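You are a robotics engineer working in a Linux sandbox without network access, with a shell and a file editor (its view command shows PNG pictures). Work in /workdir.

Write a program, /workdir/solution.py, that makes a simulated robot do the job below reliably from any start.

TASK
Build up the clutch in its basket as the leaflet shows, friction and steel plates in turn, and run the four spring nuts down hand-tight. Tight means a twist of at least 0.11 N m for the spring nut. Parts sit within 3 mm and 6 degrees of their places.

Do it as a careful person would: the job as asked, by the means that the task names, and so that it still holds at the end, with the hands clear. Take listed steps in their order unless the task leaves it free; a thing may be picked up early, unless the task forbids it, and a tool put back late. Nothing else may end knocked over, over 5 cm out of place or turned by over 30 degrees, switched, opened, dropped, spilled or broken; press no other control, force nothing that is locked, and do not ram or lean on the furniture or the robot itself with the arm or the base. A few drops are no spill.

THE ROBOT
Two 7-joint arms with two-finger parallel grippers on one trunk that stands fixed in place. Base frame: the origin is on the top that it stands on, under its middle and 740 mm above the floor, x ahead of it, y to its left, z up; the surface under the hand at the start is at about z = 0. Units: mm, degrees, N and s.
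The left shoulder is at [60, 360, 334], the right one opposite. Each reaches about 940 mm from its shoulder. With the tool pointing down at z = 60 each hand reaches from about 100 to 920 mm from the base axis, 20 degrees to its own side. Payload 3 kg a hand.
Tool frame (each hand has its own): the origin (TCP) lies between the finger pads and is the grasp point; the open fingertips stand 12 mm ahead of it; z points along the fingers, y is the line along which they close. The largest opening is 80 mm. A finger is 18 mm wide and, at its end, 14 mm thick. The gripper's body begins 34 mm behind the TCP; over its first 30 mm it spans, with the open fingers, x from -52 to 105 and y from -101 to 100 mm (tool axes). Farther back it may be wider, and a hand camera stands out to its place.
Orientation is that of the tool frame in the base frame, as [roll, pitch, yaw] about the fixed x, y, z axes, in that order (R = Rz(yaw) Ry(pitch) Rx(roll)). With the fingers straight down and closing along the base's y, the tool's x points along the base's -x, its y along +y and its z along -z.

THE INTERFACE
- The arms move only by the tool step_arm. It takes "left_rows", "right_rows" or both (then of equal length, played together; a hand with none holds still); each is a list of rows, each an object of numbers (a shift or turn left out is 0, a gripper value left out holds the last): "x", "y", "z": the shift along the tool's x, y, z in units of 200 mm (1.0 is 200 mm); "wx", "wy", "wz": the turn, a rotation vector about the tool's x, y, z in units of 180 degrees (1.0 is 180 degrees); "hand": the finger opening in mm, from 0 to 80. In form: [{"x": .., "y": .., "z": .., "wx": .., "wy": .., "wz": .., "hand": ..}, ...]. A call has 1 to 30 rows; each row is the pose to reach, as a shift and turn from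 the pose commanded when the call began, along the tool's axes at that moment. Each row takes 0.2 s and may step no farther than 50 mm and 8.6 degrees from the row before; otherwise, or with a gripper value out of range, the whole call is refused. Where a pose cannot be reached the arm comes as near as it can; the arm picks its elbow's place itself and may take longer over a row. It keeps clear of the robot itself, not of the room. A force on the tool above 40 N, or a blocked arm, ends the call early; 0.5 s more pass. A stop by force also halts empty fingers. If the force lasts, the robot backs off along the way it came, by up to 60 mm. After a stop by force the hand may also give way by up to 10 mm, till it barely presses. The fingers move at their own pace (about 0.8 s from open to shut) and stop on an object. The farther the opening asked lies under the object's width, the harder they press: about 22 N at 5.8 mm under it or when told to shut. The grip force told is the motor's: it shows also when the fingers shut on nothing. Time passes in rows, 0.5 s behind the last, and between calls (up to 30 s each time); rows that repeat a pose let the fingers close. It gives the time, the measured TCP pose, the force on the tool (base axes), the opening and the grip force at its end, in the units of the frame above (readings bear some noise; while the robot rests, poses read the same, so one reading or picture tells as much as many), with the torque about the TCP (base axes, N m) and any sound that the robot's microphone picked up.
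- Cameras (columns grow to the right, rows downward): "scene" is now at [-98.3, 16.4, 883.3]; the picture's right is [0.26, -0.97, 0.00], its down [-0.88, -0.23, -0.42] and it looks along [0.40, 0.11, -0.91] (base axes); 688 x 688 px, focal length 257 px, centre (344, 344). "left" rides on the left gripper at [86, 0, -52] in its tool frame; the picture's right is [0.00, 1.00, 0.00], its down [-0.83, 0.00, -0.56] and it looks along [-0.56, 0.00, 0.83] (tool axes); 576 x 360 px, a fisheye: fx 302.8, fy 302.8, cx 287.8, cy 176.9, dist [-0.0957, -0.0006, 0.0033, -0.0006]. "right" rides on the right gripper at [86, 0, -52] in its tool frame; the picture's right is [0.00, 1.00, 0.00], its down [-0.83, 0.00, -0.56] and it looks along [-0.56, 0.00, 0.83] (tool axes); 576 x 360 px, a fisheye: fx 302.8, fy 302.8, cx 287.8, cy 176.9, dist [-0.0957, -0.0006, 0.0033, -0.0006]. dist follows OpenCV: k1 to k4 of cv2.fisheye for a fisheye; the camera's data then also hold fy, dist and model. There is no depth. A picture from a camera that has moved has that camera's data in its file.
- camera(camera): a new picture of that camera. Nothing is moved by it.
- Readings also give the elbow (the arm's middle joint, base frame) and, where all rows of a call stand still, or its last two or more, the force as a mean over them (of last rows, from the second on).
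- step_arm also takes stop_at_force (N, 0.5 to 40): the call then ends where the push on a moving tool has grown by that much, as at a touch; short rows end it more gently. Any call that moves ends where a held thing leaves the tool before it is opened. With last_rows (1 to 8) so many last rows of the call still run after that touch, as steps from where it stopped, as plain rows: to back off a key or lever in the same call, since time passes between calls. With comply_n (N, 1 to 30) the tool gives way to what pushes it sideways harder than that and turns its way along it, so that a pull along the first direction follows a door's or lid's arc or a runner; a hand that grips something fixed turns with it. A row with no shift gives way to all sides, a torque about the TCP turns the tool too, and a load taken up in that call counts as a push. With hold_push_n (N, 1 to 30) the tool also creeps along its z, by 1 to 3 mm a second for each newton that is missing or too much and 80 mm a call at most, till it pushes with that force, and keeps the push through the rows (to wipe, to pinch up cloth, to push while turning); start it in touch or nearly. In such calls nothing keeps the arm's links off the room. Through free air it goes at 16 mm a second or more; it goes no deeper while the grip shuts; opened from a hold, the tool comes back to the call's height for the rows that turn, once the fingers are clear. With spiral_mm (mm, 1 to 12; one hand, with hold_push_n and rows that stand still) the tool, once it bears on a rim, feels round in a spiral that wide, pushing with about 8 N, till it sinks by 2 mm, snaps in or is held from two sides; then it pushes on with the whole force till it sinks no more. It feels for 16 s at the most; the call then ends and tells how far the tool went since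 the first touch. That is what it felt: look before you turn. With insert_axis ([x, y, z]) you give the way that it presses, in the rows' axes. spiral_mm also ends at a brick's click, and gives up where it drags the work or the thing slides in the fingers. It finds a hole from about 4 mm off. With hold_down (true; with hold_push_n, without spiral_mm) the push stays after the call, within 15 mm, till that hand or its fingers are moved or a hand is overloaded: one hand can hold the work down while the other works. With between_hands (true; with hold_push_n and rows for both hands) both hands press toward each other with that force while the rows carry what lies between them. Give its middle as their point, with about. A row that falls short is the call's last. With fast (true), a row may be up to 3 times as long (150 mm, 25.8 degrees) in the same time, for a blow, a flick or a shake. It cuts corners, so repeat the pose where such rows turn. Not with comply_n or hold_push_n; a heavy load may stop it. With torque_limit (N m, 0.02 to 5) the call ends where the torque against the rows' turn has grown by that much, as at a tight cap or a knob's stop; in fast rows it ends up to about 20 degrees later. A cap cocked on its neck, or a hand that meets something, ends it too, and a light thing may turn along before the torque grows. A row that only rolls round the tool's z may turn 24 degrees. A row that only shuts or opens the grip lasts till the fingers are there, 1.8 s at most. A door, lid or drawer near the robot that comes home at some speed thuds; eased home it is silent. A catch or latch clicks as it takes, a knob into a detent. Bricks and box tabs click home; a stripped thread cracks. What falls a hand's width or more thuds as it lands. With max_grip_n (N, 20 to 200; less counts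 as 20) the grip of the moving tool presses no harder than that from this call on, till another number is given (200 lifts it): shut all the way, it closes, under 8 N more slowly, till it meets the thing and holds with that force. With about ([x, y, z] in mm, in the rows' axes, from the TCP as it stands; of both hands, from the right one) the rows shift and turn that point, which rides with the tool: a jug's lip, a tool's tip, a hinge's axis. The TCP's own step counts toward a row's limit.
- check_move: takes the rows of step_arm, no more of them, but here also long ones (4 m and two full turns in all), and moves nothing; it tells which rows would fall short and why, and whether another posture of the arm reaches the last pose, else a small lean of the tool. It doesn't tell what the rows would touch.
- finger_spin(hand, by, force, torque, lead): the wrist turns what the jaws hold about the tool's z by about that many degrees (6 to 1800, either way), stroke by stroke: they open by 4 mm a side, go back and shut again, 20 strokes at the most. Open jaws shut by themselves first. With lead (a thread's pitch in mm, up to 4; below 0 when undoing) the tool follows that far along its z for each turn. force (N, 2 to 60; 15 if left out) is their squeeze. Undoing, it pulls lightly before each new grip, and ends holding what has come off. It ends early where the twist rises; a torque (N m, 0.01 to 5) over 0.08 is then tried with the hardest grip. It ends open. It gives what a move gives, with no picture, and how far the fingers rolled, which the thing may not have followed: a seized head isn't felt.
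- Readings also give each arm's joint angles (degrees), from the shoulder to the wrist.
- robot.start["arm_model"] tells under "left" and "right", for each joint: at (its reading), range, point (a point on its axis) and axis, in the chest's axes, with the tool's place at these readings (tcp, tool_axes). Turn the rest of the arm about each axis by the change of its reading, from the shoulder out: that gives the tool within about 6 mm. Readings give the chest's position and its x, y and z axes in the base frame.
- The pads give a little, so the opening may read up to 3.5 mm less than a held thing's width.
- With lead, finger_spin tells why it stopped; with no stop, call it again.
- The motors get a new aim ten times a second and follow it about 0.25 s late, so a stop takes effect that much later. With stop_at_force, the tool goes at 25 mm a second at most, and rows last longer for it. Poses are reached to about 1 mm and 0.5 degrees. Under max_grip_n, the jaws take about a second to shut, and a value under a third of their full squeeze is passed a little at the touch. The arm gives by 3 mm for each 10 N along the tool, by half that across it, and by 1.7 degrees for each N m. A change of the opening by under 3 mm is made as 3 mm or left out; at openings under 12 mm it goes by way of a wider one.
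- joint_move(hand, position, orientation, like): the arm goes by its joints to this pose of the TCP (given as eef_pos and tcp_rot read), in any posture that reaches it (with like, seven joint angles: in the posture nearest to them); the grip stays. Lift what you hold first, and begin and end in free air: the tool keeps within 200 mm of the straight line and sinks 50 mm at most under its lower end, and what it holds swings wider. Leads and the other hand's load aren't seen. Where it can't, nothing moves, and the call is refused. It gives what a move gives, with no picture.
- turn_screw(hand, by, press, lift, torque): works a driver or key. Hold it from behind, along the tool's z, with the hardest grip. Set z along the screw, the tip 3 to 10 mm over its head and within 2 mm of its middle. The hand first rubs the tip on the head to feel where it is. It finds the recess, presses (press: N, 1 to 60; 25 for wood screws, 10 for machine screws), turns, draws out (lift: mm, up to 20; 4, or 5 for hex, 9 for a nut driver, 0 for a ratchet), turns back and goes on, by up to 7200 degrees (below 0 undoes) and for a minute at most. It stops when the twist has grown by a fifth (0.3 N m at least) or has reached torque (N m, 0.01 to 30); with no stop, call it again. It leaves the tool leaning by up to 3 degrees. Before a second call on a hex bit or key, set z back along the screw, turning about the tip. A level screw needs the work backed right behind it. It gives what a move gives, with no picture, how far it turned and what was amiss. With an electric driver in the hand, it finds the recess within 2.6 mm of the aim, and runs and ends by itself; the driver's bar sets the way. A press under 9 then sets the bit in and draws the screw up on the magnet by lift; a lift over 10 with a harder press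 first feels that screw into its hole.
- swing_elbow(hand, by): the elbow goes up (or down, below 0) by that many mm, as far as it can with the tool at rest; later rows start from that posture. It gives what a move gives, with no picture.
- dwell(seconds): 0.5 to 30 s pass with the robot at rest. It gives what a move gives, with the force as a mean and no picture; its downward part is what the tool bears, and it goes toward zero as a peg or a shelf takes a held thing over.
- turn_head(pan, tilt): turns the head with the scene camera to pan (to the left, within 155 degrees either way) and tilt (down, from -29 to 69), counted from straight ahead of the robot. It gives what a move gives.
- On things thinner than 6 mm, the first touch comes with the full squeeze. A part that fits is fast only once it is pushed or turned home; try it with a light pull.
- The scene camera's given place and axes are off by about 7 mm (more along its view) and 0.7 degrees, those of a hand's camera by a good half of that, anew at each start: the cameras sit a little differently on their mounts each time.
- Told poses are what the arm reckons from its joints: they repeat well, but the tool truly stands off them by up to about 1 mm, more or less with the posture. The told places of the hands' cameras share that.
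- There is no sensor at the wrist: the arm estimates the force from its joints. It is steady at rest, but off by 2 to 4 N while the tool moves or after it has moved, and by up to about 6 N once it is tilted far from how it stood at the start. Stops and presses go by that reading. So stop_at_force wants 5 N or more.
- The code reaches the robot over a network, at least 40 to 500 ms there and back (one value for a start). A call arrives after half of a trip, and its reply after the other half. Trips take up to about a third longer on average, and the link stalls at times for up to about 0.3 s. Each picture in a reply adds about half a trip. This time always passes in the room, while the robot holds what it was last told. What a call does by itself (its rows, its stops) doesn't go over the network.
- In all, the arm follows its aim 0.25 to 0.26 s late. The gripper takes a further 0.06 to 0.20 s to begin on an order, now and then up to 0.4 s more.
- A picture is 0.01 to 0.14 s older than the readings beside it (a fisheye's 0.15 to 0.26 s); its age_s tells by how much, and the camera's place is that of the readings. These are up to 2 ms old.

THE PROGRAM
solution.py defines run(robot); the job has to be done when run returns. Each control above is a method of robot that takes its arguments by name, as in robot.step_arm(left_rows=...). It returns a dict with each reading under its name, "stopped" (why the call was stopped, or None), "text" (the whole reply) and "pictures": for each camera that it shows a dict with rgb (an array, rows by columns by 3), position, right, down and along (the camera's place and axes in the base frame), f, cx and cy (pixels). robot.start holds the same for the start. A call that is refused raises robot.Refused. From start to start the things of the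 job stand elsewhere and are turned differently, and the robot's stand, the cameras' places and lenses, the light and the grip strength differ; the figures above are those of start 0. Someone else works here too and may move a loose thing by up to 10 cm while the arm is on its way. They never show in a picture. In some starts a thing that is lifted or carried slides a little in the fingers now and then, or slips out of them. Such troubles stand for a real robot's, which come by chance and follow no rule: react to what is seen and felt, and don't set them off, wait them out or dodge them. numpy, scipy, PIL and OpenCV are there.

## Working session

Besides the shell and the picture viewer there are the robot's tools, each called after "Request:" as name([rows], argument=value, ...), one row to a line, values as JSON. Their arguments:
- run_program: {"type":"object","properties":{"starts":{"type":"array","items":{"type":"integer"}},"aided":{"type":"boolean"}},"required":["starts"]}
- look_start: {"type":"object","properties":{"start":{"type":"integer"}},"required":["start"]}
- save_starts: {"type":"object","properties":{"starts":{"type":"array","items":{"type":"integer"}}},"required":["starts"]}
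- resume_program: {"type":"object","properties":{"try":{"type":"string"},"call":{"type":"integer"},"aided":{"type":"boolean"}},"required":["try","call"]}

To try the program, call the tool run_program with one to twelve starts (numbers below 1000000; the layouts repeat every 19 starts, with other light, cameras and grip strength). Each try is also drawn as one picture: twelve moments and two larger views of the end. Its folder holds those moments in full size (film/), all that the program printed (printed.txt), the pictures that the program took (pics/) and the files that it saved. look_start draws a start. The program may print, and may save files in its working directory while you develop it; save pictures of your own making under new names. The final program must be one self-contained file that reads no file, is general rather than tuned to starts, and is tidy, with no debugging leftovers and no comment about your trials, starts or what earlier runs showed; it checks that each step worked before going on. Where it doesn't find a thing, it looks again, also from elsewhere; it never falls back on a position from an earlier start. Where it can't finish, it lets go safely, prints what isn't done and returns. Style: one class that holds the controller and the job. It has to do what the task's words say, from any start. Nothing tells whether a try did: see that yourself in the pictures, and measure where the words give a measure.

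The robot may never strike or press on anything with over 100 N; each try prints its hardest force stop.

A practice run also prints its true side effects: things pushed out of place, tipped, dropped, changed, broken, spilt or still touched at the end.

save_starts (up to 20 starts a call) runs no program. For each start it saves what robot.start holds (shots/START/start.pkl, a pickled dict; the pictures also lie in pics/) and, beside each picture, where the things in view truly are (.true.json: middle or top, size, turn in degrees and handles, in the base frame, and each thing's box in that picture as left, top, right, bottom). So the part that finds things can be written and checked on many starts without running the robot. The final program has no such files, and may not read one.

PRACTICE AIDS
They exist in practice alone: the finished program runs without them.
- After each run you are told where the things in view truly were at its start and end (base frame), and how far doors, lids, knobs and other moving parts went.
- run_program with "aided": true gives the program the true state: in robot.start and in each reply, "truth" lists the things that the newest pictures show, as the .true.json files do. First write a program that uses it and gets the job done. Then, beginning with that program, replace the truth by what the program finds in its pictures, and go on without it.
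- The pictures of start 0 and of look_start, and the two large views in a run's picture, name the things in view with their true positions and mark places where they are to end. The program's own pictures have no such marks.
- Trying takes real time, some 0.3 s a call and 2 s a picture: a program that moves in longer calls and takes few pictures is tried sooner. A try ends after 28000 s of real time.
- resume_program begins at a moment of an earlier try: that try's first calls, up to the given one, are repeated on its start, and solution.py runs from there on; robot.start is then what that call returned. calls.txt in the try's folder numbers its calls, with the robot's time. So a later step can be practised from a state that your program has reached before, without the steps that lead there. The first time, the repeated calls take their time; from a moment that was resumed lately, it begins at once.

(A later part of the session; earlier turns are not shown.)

View /workdir/v/a.png

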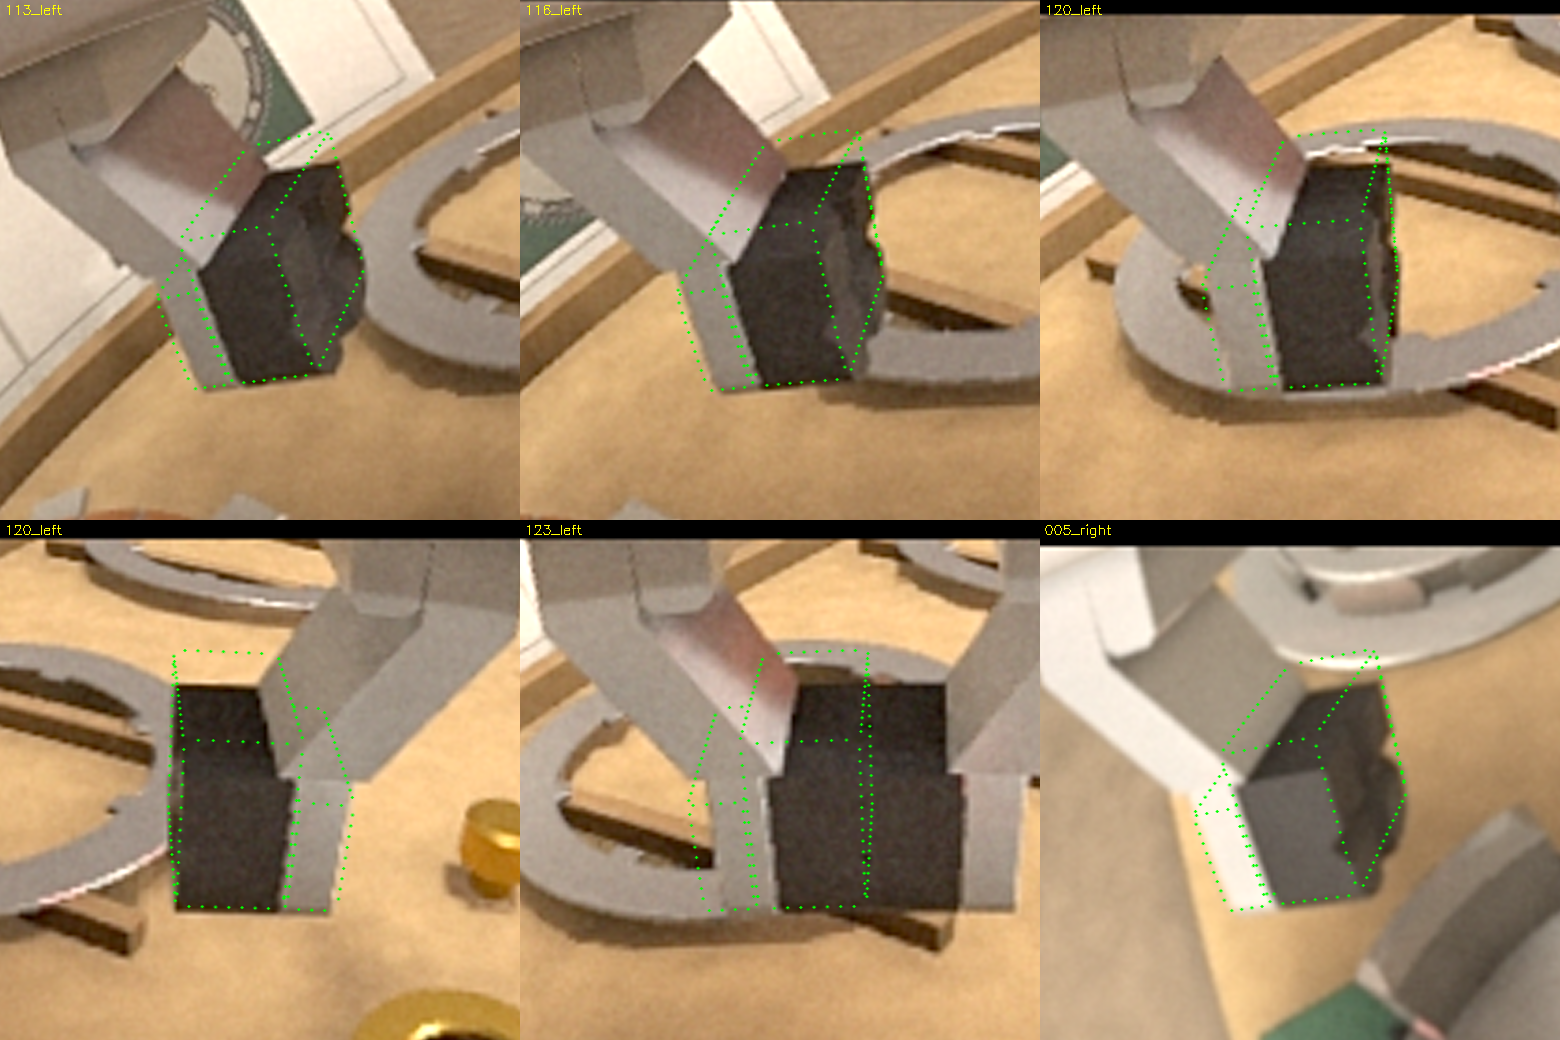

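```bash
cd /workdir; ls; cat vis.py; cat dv.py
```

```text
__pycache__
all_truth.txt
ba.py
cam.py
dev.py
dv.py
kin.py
meas.py
mont.py
pics
runs
shots
solution.py
start0
t1.py
t2.py
t3.py
t4.py
t5.py
v
vis.py
x0.npy
xl.npy
xr.npy
from types import SimpleNamespace as Record

import cv2
import numpy as np
from scipy.ndimage import gaussian_filter1d
from scipy.spatial.transform import Rotation


# ---------------------------------------------------------------- poses (4 x 4 matrices; mm, degrees)

def pose(x=0.0, y=0.0, z=0.0, rx=0.0, ry=0.0, rz=0.0):
    """A shift and a rotation vector as one matrix."""
    T = np.eye(4)
    T[:3, :3] = cv2.Rodrigues(np.radians([float(rx), ry, rz]))[0]
    T[:3, 3] = x, y, z
    return T


def numbers(T):
    """The six numbers that pose() makes T of."""
    return np.r_[T[:3, 3], Rotation.from_matrix(T[:3, :3]).as_rotvec(degrees=True)]


def inverse(T):
    return np.linalg.inv(T)


def carry(T, points):
    return np.asarray(points, float) @ T[:3, :3].T + T[:3, 3]


def heading(T):
    return np.degrees(np.arctan2(T[1, 0], T[0, 0]))


def wrap(angle, period=360.0):
    return (angle + period / 2) % period - period / 2


# ---------------------------------------------------------------- shapes of the parts

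def shape(radius, *layers):
    """Stacks layers (z0, z1, outline test[, edges seen: t top, b bottom, s sides]) to a solid with its edges."""
    cell = 0.1 if radius < 45 else 0.15
    half = int(radius / cell) + 4
    x, y = np.meshgrid(*[np.arange(-half, half + 1, dtype=np.float32) * cell] * 2)
    r, angle = np.hypot(x, y), np.arctan2(y, x)
    eighth, quarter = wrap(angle, np.pi / 4), wrap(angle - np.pi / 4, np.pi / 2)
    g = Record(x=x, y=y, r=r, angle=np.degrees(angle), square=np.maximum(abs(x), abs(y)),
               along8=r * np.cos(eighth), across8=abs(r * np.sin(eighth)),
               along4=r * np.cos(quarter), across4=abs(r * np.sin(quarter)))
    g.post = np.hypot(g.along4 - 26, g.across4)
    part = Record(radius=radius, cell=cell, half=half, slabs=[], walls=[], top=max(layer[1] for layer in layers))
    points, tangents = [], []
    for z0, z1, test, *seen in layers:
        seen = seen[0] if seen else 'tbs'
        solid = test(g)
        if z1 > z0:
            part.slabs.append((z0, z1, cv2.erode(solid.astype(np.uint8), np.ones((3, 3))) > 0))
        for chain in cv2.findContours(solid.astype(np.uint8), cv2.RETR_LIST, cv2.CHAIN_APPROX_NONE)[0]:
            line = gaussian_filter1d((chain[:, 0] - half) * cell, 2, axis=0, mode='wrap')
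            ahead, behind = np.roll(line, -5, 0) - line, line - np.roll(line, 5, 0)
            way = (ahead + behind) / np.linalg.norm(ahead + behind, axis=1, keepdims=True)
            bend = abs(wrap(np.arctan2(*ahead.T) - np.arctan2(*behind.T), 2 * np.pi))
            length = np.cumsum(np.linalg.norm(line - np.roll(line, 1, 0), axis=1))
            picks = np.searchsorted(length, np.arange(0, length[-1], 0.6 + radius / 50))
            picks = picks[bend[picks] < 0.4]
            for z in [z0] * ('b' in seen) + [z1] * ('t' in seen):
                points.append(np.c_[line[picks], np.full(len(picks), z)])
                tangents.append(np.c_[way[picks], np.zeros(len(picks))])
            if 's' in seen and z1 - z0 > 2.5:
                corner = (bend > 0.7) & (bend >= np.roll(bend, 1)) & (bend > np.roll(bend, -1))
                smooth = gaussian_filter1d(way, 6, axis=0, mode='wrap')
                part.walls.append((line, smooth, corner, bend < 0.4, np.arange(z0 + 1, z1 - 0.5, 0.6 + radius / 50)))
    part.points, part.tangents = np.vstack(points), np.vstack(tangents)
    return part


def blocked(part, points, eye):
    """Which points the part hides from the eye (all in the part's own frame)."""
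    ray = eye - points
    reach = np.linalg.norm(ray, axis=1)
    ray /= reach[:, None]
    nearest = -np.sum(points * ray, axis=1)
    span = part.radius + part.top
    first, last = np.maximum(nearest - span, 0.4), np.minimum(nearest + span, reach)
    rise = np.where(abs(ray[:, 2]) < 1e-4, 1e-4, ray[:, 2])
    hidden = np.zeros(len(points), bool)
    for z0, z1, solid in part.slabs:
        a, b = (z0 + 0.1 - points[:, 2]) / rise, (z1 - 0.1 - points[:, 2]) / rise
        a, b = np.maximum(np.minimum(a, b), first), np.minimum(np.maximum(a, b), last)
        ask = np.flatnonzero((b > a) & ~hidden)
        t = a[ask, None] + (b - a)[ask, None] * np.linspace(0, 1, 16)
        cells = np.rint((points[ask, None, :2] + t[..., None] * ray[ask, None, :2]) / part.cell).astype(int)
        cells = np.clip(cells + part.half, 0, 2 * part.half)
        hidden[ask] = solid[cells[..., 1], cells[..., 0]].any(axis=1)
    return hidden


def edges(part, eye):
    """Points and directions of the part's edges and outlines that the eye sees."""
    points, tangents = [part.points], [part.tangents]
    for line, way, corner, even, heights in part.walls:
        facing = np.sign(way[:, 0] * (eye[1] - line[:, 1]) - way[:, 1] * (eye[0] - line[:, 0]))
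        feet = line[corner | even & (facing != np.roll(facing, 1))]
        points.append(np.c_[np.repeat(feet, len(heights), 0), np.tile(heights, len(feet))])
        tangents.append(np.tile([0, 0, 1.0], (len(feet) * len(heights), 1)))
    points, tangents = np.vstack(points), np.vstack(tangents)
    seen = ~blocked(part, points, eye)
    return points[seen], tangents[seen]


# ---------------------------------------------------------------- pictures

def prepare(picture):
    """A picture with its camera's told pose and its colour slopes in units of the grain."""
    view = Record(**picture)
    u, _, vt = np.linalg.svd(np.array([view.right, view.down, view.along], float).T)
    view.told = np.eye(4)
    view.told[:3, :3], view.told[:3, 3] = u @ vt, view.position
    view.fisheye = 'dist' in picture
    view.smooth = cv2.GaussianBlur(view.rgb.astype(np.float32), (0, 0), 0.7)
    channels = view.smooth @ np.float32([[1, 1, 0.5], [1.5, -1, 0.5], [0.5, 0, -1]])
    dx, dy = (cv2.Scharr(channels, cv2.CV_32F, *order) for order in ((1, 0), (0, 1)))
    height, width = view.rgb.shape[:2]
    view.valid = np.ones((height, width), np.uint8)
    if view.fisheye:
        column, row = np.meshgrid(np.arange(width) - view.cx, np.arange(height) - view.cy)
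        view.valid[(np.hypot(column, row) > 0.91 * view.f) | (row > 0.6 * view.f - 0.15 * abs(column))] = 0
    view.valid[[0, 1, -2, -1]] = view.valid[:, [0, 1, -2, -1]] = 0
    grain = np.maximum(np.percentile(np.hypot(dx, dy)[view.valid > 0], 40, axis=0), 16)
    view.dx, view.dy = (np.float32(d / grain * view.valid[..., None]) for d in (dx, dy))
    return view


def project(view, points):
    """Pixels of points that are given in the camera's frame."""
    x, y, z = np.moveaxis(points, -1, 0)
    if not view.fisheye:
        return np.stack([x, y], -1) * (view.f / np.maximum(z, 1))[..., None] + [view.cx, view.cy]
    r = np.maximum(np.hypot(x, y), 1e-6)
    angle = np.arctan2(r, z)
    bent = np.where(angle < 1.4, angle * np.polyval([*view.dist[::-1], 1], angle * angle), 9) / r
    return np.stack([x * bent * view.f + view.cx, y * bent * view.fy + view.cy], -1)


def sample(image, pixels, blend=cv2.INTER_LINEAR):
    """The image's values at any array of pixels."""
    flat = np.float32(pixels).reshape(-1, 2)
    padded = np.zeros((len(flat) // 256 + 1, 256, 2), np.float32)
    padded.reshape(-1, 2)[:len(flat)] = flat
    values = cv2.remap(image, padded, None, blend).reshape(-1, *image.shape[2:])
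    return values[:len(flat)].reshape(*pixels.shape[:-1], *image.shape[2:])


def outline(view, part, placed, others=()):
    """The edges of a part that show in a view; all poses are in the camera's frame."""
    points, tangents = edges(part, inverse(placed)[:3, 3])
    seen = sample(view.valid, project(view, carry(placed, points)), cv2.INTER_NEAREST) > 0
    for other, other_placed in others:
        there = inverse(other_placed)
        seen[seen] = ~blocked(other, carry(there @ placed, points[seen]), there[:3, 3])
    return points[seen], tangents[seen]


def pixels_and_normals(view, points, tangents):
    pixels = project(view, points)
    way = project(view, points + 0.1 * tangents) - pixels
    return pixels, way[..., ::-1] * [1, -1] / np.maximum(np.linalg.norm(way, axis=-1, keepdims=True), 1e-9)


def slopes(view, pixels, normals):
    """Squared colour slopes across and along supposed edges."""
    dx, dy = sample(view.dx, pixels), sample(view.dy, pixels)
    nx, ny = np.float32(normals[..., :1]), np.float32(normals[..., 1:])
    return np.sum((dx * nx + dy * ny) ** 2, -1), np.sum((dy * nx - dx * ny) ** 2, -1)


def agreement(view, points, tangents):
    """Near 1 for each point (camera's frame) that lies on a picture's edge of its own direction, else about 0."""
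    across, along = slopes(view, *pixels_and_normals(view, points, tangents))
    return (across - along) / (across + along + 12)


def crossings(view, points, tangents, reach):
    """For each edge point its pixel and normal, and the places and strengths of the picture's edges on that normal."""
    pixels, normals = pixels_and_normals(view, points, tangents)
    steps = np.arange(-reach - 1, reach + 1.1, 0.5)
    across, along = slopes(view, pixels[:, None] + steps[:, None] * normals[:, None], normals[:, None])
    level = gaussian_filter1d(np.sqrt(across), 1.0, axis=1)
    before, here, after = level[:, :-2], level[:, 1:-1], level[:, 2:]
    peak = (here > before) & (here >= after)
    places = steps[1:-1] + 0.25 * (after - before) / np.where(peak, 2 * here - before - after, np.inf)
    strength = np.maximum(across - 2 * along, 0) / (across + along + 12)
    return pixels, normals, places, peak * strength[:, 1:-1] * (0.5 + 0.5 * here / (here.max(1, keepdims=True) + 1e-6))


def fit(sights, spread, reach=3.0):
    """Finds the numbers x that lay edges best on pictures.

    sights: (view, part, x -> the part's pose in the camera's frame, other solids) for each sight;
    spread: how far each number may be expected from 0; reach: how many pixels the edges may be off at first.
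    Gives x and the share of each sight's edges that lie on the picture's.
    """
    x = np.zeros(len(spread))
    for blurs in ((reach, reach / 1.5, reach / 2.2), (max(reach / 3, 1.0), 0.8), (0.6, 0.6)):
        found = []
        for view, part, placed, others in sights:
            T = placed(x)
            points, tangents = outline(view, part, T, others)
            pixels, normals, places, strength = crossings(view, carry(T, points), tangents @ T[:3, :3].T, 2.5 * blurs[0])
            slope = np.zeros((len(points), len(x)))
            for i, step in enumerate(np.eye(len(x)) * 0.05):
                moved = placed(x + step)
                if not np.array_equal(moved, T):
                    slope[:, i] = np.sum((project(view, carry(moved, points)) - pixels) * normals, 1) / 0.05
            found.append((slope, places + (slope @ x)[:, None], strength))
        for blur in np.repeat(blurs, 4):
            matrix, vector, shares = np.diag(1 / np.square(spread)), np.zeros(len(x)), []
            for slope, places, strength in found:
                weight = strength * np.exp(-0.5 * ((places - (slope @ x)[:, None]) / blur) ** 2)
                shares.append(np.minimum(weight.sum(1), 1).sum() / max(len(weight), 8))
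                weight /= (weight.sum(1, keepdims=True) + 0.25) * blur ** 2 * 2
                matrix += slope.T @ (slope * weight.sum(1, keepdims=True))
                vector += slope.T @ np.sum(weight * places, 1)
            x = np.linalg.solve(matrix, vector)
    return x, np.array(shares)
from vis import *
import json,glob,pickle
np.set_printoptions(precision=2,suppress=True,linewidth=170)
def load(f):
    d=json.load(open(f[:-4]+'.json')); d['rgb']=cv2.imread(f)[:,:,::-1].copy(); v=prepare(d); v.name=f.split('/')[-1][:-4]; return v
def runpics(n,c='*'): return [load(f) for f in sorted(glob.glob(f'runs/{n:03d}_*/pics/*_{c}.png')) if '/000_' not in f]
def overlay(view,items,size=520,margin=8,others=()):
    U=[]
    for part,T in items:
        P,_=outline(view,part,T,others); U.append(project(view,carry(T,P)))
    A=np.vstack(U) if sum(map(len,U)) else np.array([[0,0],[576,360.]]); lo,hi=A.min(0)-margin,A.max(0)+margin; c=(lo+hi)/2; s=size/max(hi-lo)
    M=np.array([[-s,0,size/2+s*c[0]],[0,-s,size/2+s*c[1]]])
    im=view.rgb[:,:,::-1].astype(np.float32); im=cv2.warpAffine(im,M,(size,size),flags=cv2.INTER_CUBIC)
    im=np.clip(im/np.percentile(im,99)*255,0,255); im=np.ascontiguousarray((255*(im/255)**0.75).astype(np.uint8))
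    for k,u in enumerate(U):
        for p in u@M[:,:2].T+M[:,2]: cv2.circle(im,tuple(np.rint(p*16).astype(int)),14,[(0,255,0),(255,255,0),(255,0,255)][k%3],-1,cv2.LINE_AA,4)
    cv2.putText(im,getattr(view,'name',''),(4,14),0,0.45,(0,255,255),1)
    return im
def sheet(ims,cols=3,out='v/a.png'):
    ims=list(ims)
    while len(ims)%cols: ims.append(ims[0]*0)
    cv2.imwrite(out,np.vstack([np.hstack(ims[i:i+cols]) for i in range(0,len(ims),cols)]))
def residuals(sights,x,blur=1.2,minn=25):
    """per horizontal edge (z, r): best dr,dz"""
    rows={}
    for view,part,placed,others in sights:
        T=placed(x); P,Tn=outline(view,part,T,others)
        pix,n,pl,st=crossings(view,carry(T,P),Tn@T[:3,:3].T,4)
        out=np.cross(Tn,[0,0,1.]); r=np.hypot(P[:,0],P[:,1])
        ctr=np.zeros_like(P)
        if getattr(part,'posts',0):
            c=np.c_[np.sign(P[:,:2])*18.385,0*r]; near=np.linalg.norm((P-c)[:,:2],axis=1)<7.2; ctr[near]=c[near]
        Q=P-ctr; r=np.hypot(Q[:,0],Q[:,1]); rad=np.c_[Q[:,:2],0*r]/np.maximum(r,1e-6)[:,None]
        rad[abs(np.sum(rad*out,1))<0.97]=0
        for i in range(len(P)):
            vert=abs(Tn[i,2])>0.5
            if not rad[i].any() and not vert: continue
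            d=np.r_[Q[i,:2]/max(r[i],1e-6),0]
            a=(project(view,carry(T,P[i]+0.05*d))-pix[i])@n[i]/0.05; b=(project(view,carry(T,P[i]+[0,0,.05]))-pix[i])@n[i]/0.05
            rows.setdefault((-1 if vert else round(P[i,2],1),round(r[i]*2)/2,bool(ctr[i].any())),[]).append((a,b,pl[i],st[i],r[i]))
    for k in sorted(rows):
        R=rows[k]
        if len(R)<minn: continue
        J=np.array([q[:2] for q in R]); pl=np.array([q[2] for q in R]); st=np.array([q[3] for q in R]); d=np.zeros(2)
        for bl in np.repeat([blur*1.5,blur,0.7],8):
            w=st*np.exp(-0.5*((pl-(J@d)[:,None])/bl)**2); sh=np.minimum(w.sum(1),1).mean(); w/=w.sum(1,keepdims=True)+0.25
            d=np.linalg.solve(J.T@(J*w.sum(1,keepdims=True))+np.eye(2)*.5,J.T@np.sum(w*pl,1))
        print('  z=%5.1f r=%5.1f %s n=%4d -> r %.2f z %.2f share %.2f'%(k[0],k[1],'post' if k[2] else '    ',len(R),np.mean([q[4] for q in R])+d[0],k[0]+d[1],sh))
def sharp(view,P,Tn):
    pix,n,pl,st=crossings(view,P,Tn,2.5)
    return np.max(st*np.exp(-0.5*(pl/0.9)**2),axis=1)
def tune(make,par,VT,names=None,steps=(1.0,0.5,0.25),rounds=1,others=None):
    def score(p):
        S=make(Record(**p)); a=[]
        for k,(v,T) in enumerate(VT):
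            P,Tn=outline(v,S,T,others[k] if others else ()); a.append(sharp(v,carry(T,P),Tn@T[:3,:3].T))
        return np.concatenate(a).mean()
    par=dict(par); best=score(par)
    for st in np.repeat(steps,rounds):
        for k in names or par:
            for d in (st,-st):
                ok=False
                while True:
                    q=dict(par); q[k]=round(q[k]+float(d),3); s=score(q)
                    if s>best+1e-4: par,best,ok=q,s,True
                    else: break
                if ok: break
    print(round(best,3),par); return par
def calib(V,parts,x0=np.zeros(6),reach=3,mount=(3,3,3,.3,.3,.3),zs=0.5):
    """parts: list of (shape, pose, view indices)"""
    n=len(parts); sights=[]
    def cam(x,i): return inverse(V[i].told@pose(*x[6+4*n+6*i:12+4*n+6*i])@pose(*(x0+x[:6])))
    def obj(x,k): return parts[k][1]@pose(*x[6+4*k:9+4*k],0,0,x[9+4*k])
    for k,(S,T,idx) in enumerate(parts):
        for i in idx: sights.append((V[i],S,lambda x,i=i,k=k:cam(x,i)@obj(x,k),()))
    x,sh=fit(sights,np.r_[mount,[2,2,zs,2]*n,[.35,.35,.35,.1,.1,.1]*len(V)],reach)
    print('mount',x0+x[:6],[numbers(obj(x,k))[[0,1,2,5]] for k in range(n)],'shares',sh,'nuis',x[6+4*n:].reshape(-1,6).std(0))
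    return x0+x[:6],[cam(x,i) for i in range(len(V))],[obj(x,k) for k in range(n)]
```

```bash
cd /workdir; cat dev.py; cat kin.py; cat cam.py; cat mont.py; cat t5.py; cat solution.py
```

```text
import numpy as np, os, pickle
from scipy.spatial.transform import Rotation as Rot
def down(yaw=0.0, pitch=0.0):
    return Rot.from_euler('z', yaw, degrees=True).as_matrix() @ Rot.from_euler('y', pitch, degrees=True).as_matrix() @ np.diag([-1., 1, -1])
class C:
    def __init__(s, robot):
        s.r = robot; s.st = robot.start; s.log=[]
    def pose(s, h):
        return np.array(s.st[h+'_eef_pos'], float), Rot.from_euler('xyz', s.st[h+'_tcp_rot'], degrees=True).as_matrix()
    def go(s, h, p, R, step=40, hand=None, **kw):
        while True:
            p0, R0 = s.pose(h)
            d = R0.T @ (np.array(p, float) - p0); w = Rot.from_matrix(R0.T @ R).as_rotvec(degrees=True)
            n = int(max(1, np.ceil(np.linalg.norm(d)/step), np.ceil(np.linalg.norm(w)/8)))
            rows = [dict(zip(['x','y','z','wx','wy','wz'], map(float, np.r_[d/200, w/180]*(i+1)/n))) for i in range(min(n,30))]
            if hand is not None:
                for r in rows: r['hand']=hand
            s.st = s.r.step_arm(**{h+'_rows': rows}, **kw)
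            if n<=30 or s.st['stopped']: return s.st
    def shot(s,h,tag=''):
        s.st=s.r.dwell(seconds=0.5)
        r = s.r.camera(camera=h); s.st=r if h+'_eef_pos' in r else s.st
        s.log.append(dict(tag=tag,hand=h,pic=r['pictures'][h],pos=s.st[h+'_eef_pos'],rot=s.st[h+'_tcp_rot'],width=s.st[h+'_grip_width'],truth=r.get('truth')))
        return r
    def view(s,h,tgt,yaw,pitch,dist,tag=''):
        R=down(yaw,pitch)
        al=R@np.array([-0.563,0,0.826])
        c=np.array(tgt)-al*dist
        s.go(h, c - R @ np.array([86, 0, -52.]), R)
        s.shot(h,tag)
        print(tag,yaw,pitch,s.st[h+'_eef_pos'],s.st[h+'_tcp_rot'],s.st['stopped'])
    def save(s): pickle.dump(s.log,open('log.pkl','wb'))
import numpy as np
from scipy.spatial.transform import Rotation as Rot
def rotm(axis,a):
    x,y,z=axis; K=np.array([[0,-z,y],[z,0,-x],[-y,x,0]]); return np.eye(3)+np.sin(a)*K+(1-np.cos(a))*K@K
class Arm:
    def __init__(s,st,h):
        m=st['arm_model'][h]; c=np.array(st['chest position'])
        s.at=np.array(m['at']); s.rng=np.array(m['range']); s.pt=np.array(m['point'])+c; s.ax=np.array(m['axis']); s.ax/=np.linalg.norm(s.ax,axis=1,keepdims=True)
        s.tcp=np.array(m['tcp'])+c; u,_,vt=np.linalg.svd(np.array(m['tool_axes']).T); s.R=u@vt
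    def fk(s,q):
        R=np.eye(3); t=np.zeros(3); P=[];A=[]
        for i in range(7):
            P.append(R@s.pt[i]+t); A.append(R@s.ax[i])
            Ri=rotm(s.ax[i],np.radians(q[i]-s.at[i])); t=t+R@(s.pt[i]-Ri@s.pt[i]); R=R@Ri
        return R@s.tcp+t,R@s.R,np.array(P),np.array(A)
    def ik(s,p,R,q0,pref,w=np.array([1,.3,1,0,1,.3,.1]),iters=80):
        q=np.array(q0,float)
        for it in range(iters):
            pp,RR,P,A=s.fk(q)
            e=np.r_[(p-pp)/300,Rot.from_matrix(R@RR.T).as_rotvec()]
            J=np.vstack([np.cross(A,pp-P).T/300,A.T])
            Ji=J.T@np.linalg.inv(J@J.T+1e-4*np.eye(6))
            g=np.radians(w*(pref-q))
            g+=np.radians(np.clip(s.rng[:,0]+12-q,0,None)-np.clip(q-s.rng[:,1]+12,0,None))*np.array([8,8,8,20,8,8,8])*.5
            dq=Ji@e+(np.eye(7)-Ji@J)@g*(0.3 if it<iters-10 else 0)
            dq*=min(1,0.3/max(abs(dq).max(),1e-9))
            q=np.clip(q+np.degrees(dq),s.rng[:,0]+2,s.rng[:,1]-2)
        pp,RR,_,_=s.fk(q)
        return q,np.linalg.norm(p-pp)+300*np.linalg.norm(Rot.from_matrix(R@RR.T).as_rotvec())

def angle_about(axis,u,v):
    u=u-axis*(axis@u); v=v-axis*(axis@v)
    return np.arctan2(axis@np.cross(u,v),u@v)
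def two_turns(a1,a2,u,v):
    """angles (t1,t2) with rot(a1,t1) rot(a2,t2) u = v"""
    c=a1@a2; al=(c*(a2@u)-a1@v)/(c*c-1); be=(c*(a1@v)-a2@u)/(c*c-1); n=np.cross(a1,a2)
    g2=(u@u-al*al-be*be-2*al*be*c)/(n@n)
    if g2<0: return []
    out=[]
    for g in (np.sqrt(g2),-np.sqrt(g2)):
        m=al*a1+be*a2+g*n; out.append((angle_about(a1,m,v),angle_about(a2,u,m)))
    return out
def solutions(s,p,R,q7s):
    S,E,W=s.pt[0],s.pt[3],s.pt[4]; out=[]
    for q7 in q7s:
        R7=rotm(s.ax[6],np.radians(q7-s.at[6])); R6=R@s.R.T@R7.T
        w=p+R6@(W-s.pt[6]-R7@(s.tcp-s.pt[6]))
        u,v=W-E,S-E; c=(u@u+v@v-np.sum((w-S)**2))/2/np.linalg.norm(u)/np.linalg.norm(v)
        if abs(c)>1: continue
        t0=angle_about(s.ax[3],u,v); t4=t0-np.sign(t0)*np.arccos(c); R4=rotm(s.ax[3],t4)
        for t5,t6 in two_turns(s.ax[4],s.ax[5],R6.T@(S-w),R4.T@(S-E)+E-W):
            R3=R6@(R4@rotm(s.ax[4],t5)@rotm(s.ax[5],t6)).T
            for t1,t2 in two_turns(s.ax[0],s.ax[1],s.ax[2],R3@s.ax[2]):
                M=(rotm(s.ax[0],t1)@rotm(s.ax[1],t2)).T@R3
                t3=angle_about(s.ax[2],s.ax[3],M@s.ax[3])
                q=s.at+np.degrees([t1,t2,t3,t4,t5,t6,0]); mid=s.rng.mean(1)
                q=(q-mid+180)%360-180+mid; q[6]=q7
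                if np.all(q>s.rng[:,0]) and np.all(q<s.rng[:,1]): out.append(q)
    return out
import numpy as np, cv2, json, pickle, glob
from scipy.spatial.transform import Rotation as Rot
def loadpic(f):
    d=json.load(open(f[:-4]+'.json')); d['rgb']=cv2.imread(f)[:,:,::-1].copy(); return d
def camR(p):
    R=np.array([p['right'],p['down'],p['along']],float).T
    u,_,vt=np.linalg.svd(R); return u@vt
def corrected(p,x):
    R=camR(p); return np.array(p['position'],float)+R@x[:3], R@Rot.from_rotvec(x[3:6],degrees=True).as_matrix()
def project(p,P,x=np.zeros(6)):
    c,R=corrected(p,x); q=(np.asarray(P,float)-c)@R
    if 'dist' not in p: return q[...,:2]/q[...,2:]*p['f']+[p['cx'],p['cy']]
    r=np.hypot(q[...,0],q[...,1]); th=np.arctan2(r,q[...,2]); k=p['dist']; t2=th*th
    d=th*(1+t2*(k[0]+t2*(k[1]+t2*(k[2]+t2*k[3]))))/np.maximum(r,1e-9)
    return np.stack([q[...,0]*d*p['f']+p['cx'],q[...,1]*d*p['fy']+p['cy']],-1)
def rays(p,uv,x=np.zeros(6)):
    c,R=corrected(p,x); uv=np.asarray(uv,float)
    a=(uv[...,0]-p['cx'])/p['f']; b=(uv[...,1]-p['cy'])/p.get('fy',p['f'])
    if 'dist' not in p: d=np.stack([a,b,np.ones_like(a)],-1)
    else:
        rd=np.hypot(a,b); th=rd.copy(); k=p['dist']
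        for _ in range(20):
            t2=th*th; th=rd/(1+t2*(k[0]+t2*(k[1]+t2*(k[2]+t2*k[3]))))
        s=np.sin(th)/np.maximum(rd,1e-9); d=np.stack([a*s,b*s,np.cos(th)],-1)
    d=d@R.T; return c,d/np.linalg.norm(d,axis=-1,keepdims=True)
def rectify(p,x,cx,cy,z,half,res):
    n=int(2*half/res); g=(np.arange(n)-(n-1)/2)*res
    X,Y=np.meshgrid(cx-g,cy-g,indexing='ij')
    uv=project(p,np.stack([X,Y,np.full_like(X,z)],-1),x).astype(np.float32)
    return cv2.remap(p['rgb'],uv[...,0],uv[...,1],cv2.INTER_CUBIC)
import cv2,sys,numpy as np
def mont(files,out,cols=2,scale=1.5,rot=True,crop=None):
    ims=[]
    for f in files:
        im=cv2.imread(f)
        if crop: im=im[crop[1]:crop[3],crop[0]:crop[2]]
        if rot: im=im[::-1,::-1]
        im=cv2.resize(im,None,fx=scale,fy=scale,interpolation=cv2.INTER_CUBIC)
        cv2.putText(im,f.split('/')[-1][:-4],(5,18),0,0.55,(0,255,255),2)
        ims.append(im)
    h=max(i.shape[0] for i in ims); w=max(i.shape[1] for i in ims)
    ims=[cv2.copyMakeBorder(i,0,h-i.shape[0],0,w-i.shape[1],0) for i in ims]
    while len(ims)%cols: ims.append(ims[0]*0)
    cv2.imwrite(out,np.vstack([np.hstack(ims[i:i+cols]) for i in range(0,len(ims),cols)]))
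from dv import *
xl=np.load('xl.npy'); xr=np.load('xr.npy')
L=runpics(5,'left')[-4:]; R=runpics(5,'right')
N=pose(86,0,-51.6)@pose(ry=-34.22)@pose(rz=90); print(N)
def mk(p): return shape(30,(p.z0,p.z1,lambda g:(abs(g.x)<p.w)&(g.y>p.y0)&(g.y<p.y1)),(p.z2,p.z1,lambda g:(abs(g.x)<p.w)&(g.y>p.y1)&(g.y<p.y2)))
par=dict(z0=-9,z1=9,w=9,y0=0,y1=10,y2=15,z2=-3)
VT=[]
for v,w,x in [(L[0],80,xl),(L[1],50,xl),(L[2],20,xl),(L[3],0,xl),(R[0],80,xr),(R[13],80,xr)]:
    for a in (0,180): VT.append((v,inverse(N@pose(*x))@pose(rz=a)@pose(y=w/2)))
S=mk(Record(**par))
sheet([overlay(VT[i][0],[(S,VT[i][1])],520,35) for i in (0,2,4,5,6,8)],3)
import sys; sys.path.insert(0,'/workdir')
from dev import *
def run(robot):
    c = C(robot); h='right'
    c.go(h,(300,130,110),down(0))
    cmd=np.zeros(3)
    def step(d,pre=None):
        nonlocal cmd
        rows=[dict(zip('xyz',map(float,np.array(v)/200))) for v in ([pre] if pre else [])+[d]]
        c.st=robot.step_arm(right_rows=rows); cmd=cmd+np.array(d)*[-1,1,-1]
        a=c.st['right_eef_pos']
        p=robot.camera(camera=h); r=robot.dwell(seconds=0.5); r['pictures']=p['pictures']
        c.log.append(dict(cmd=cmd,pic=r['pictures'][h],a=a,pos=r['right_eef_pos'],rot=r['right_tcp_rot'],q=r['right_joint angles']))
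    step((0,0,0))
    for i in range(6): step((0.25,0,0))
    for i in range(4): step((0,0.25,0))
    for pre in [(30,0,0),(-30,0,0),(0,30,0),(0,-30,0),(0,0,-30),(0,0,10)]: step((0,0,0),pre); step((0,0,0))
    c.save()
```

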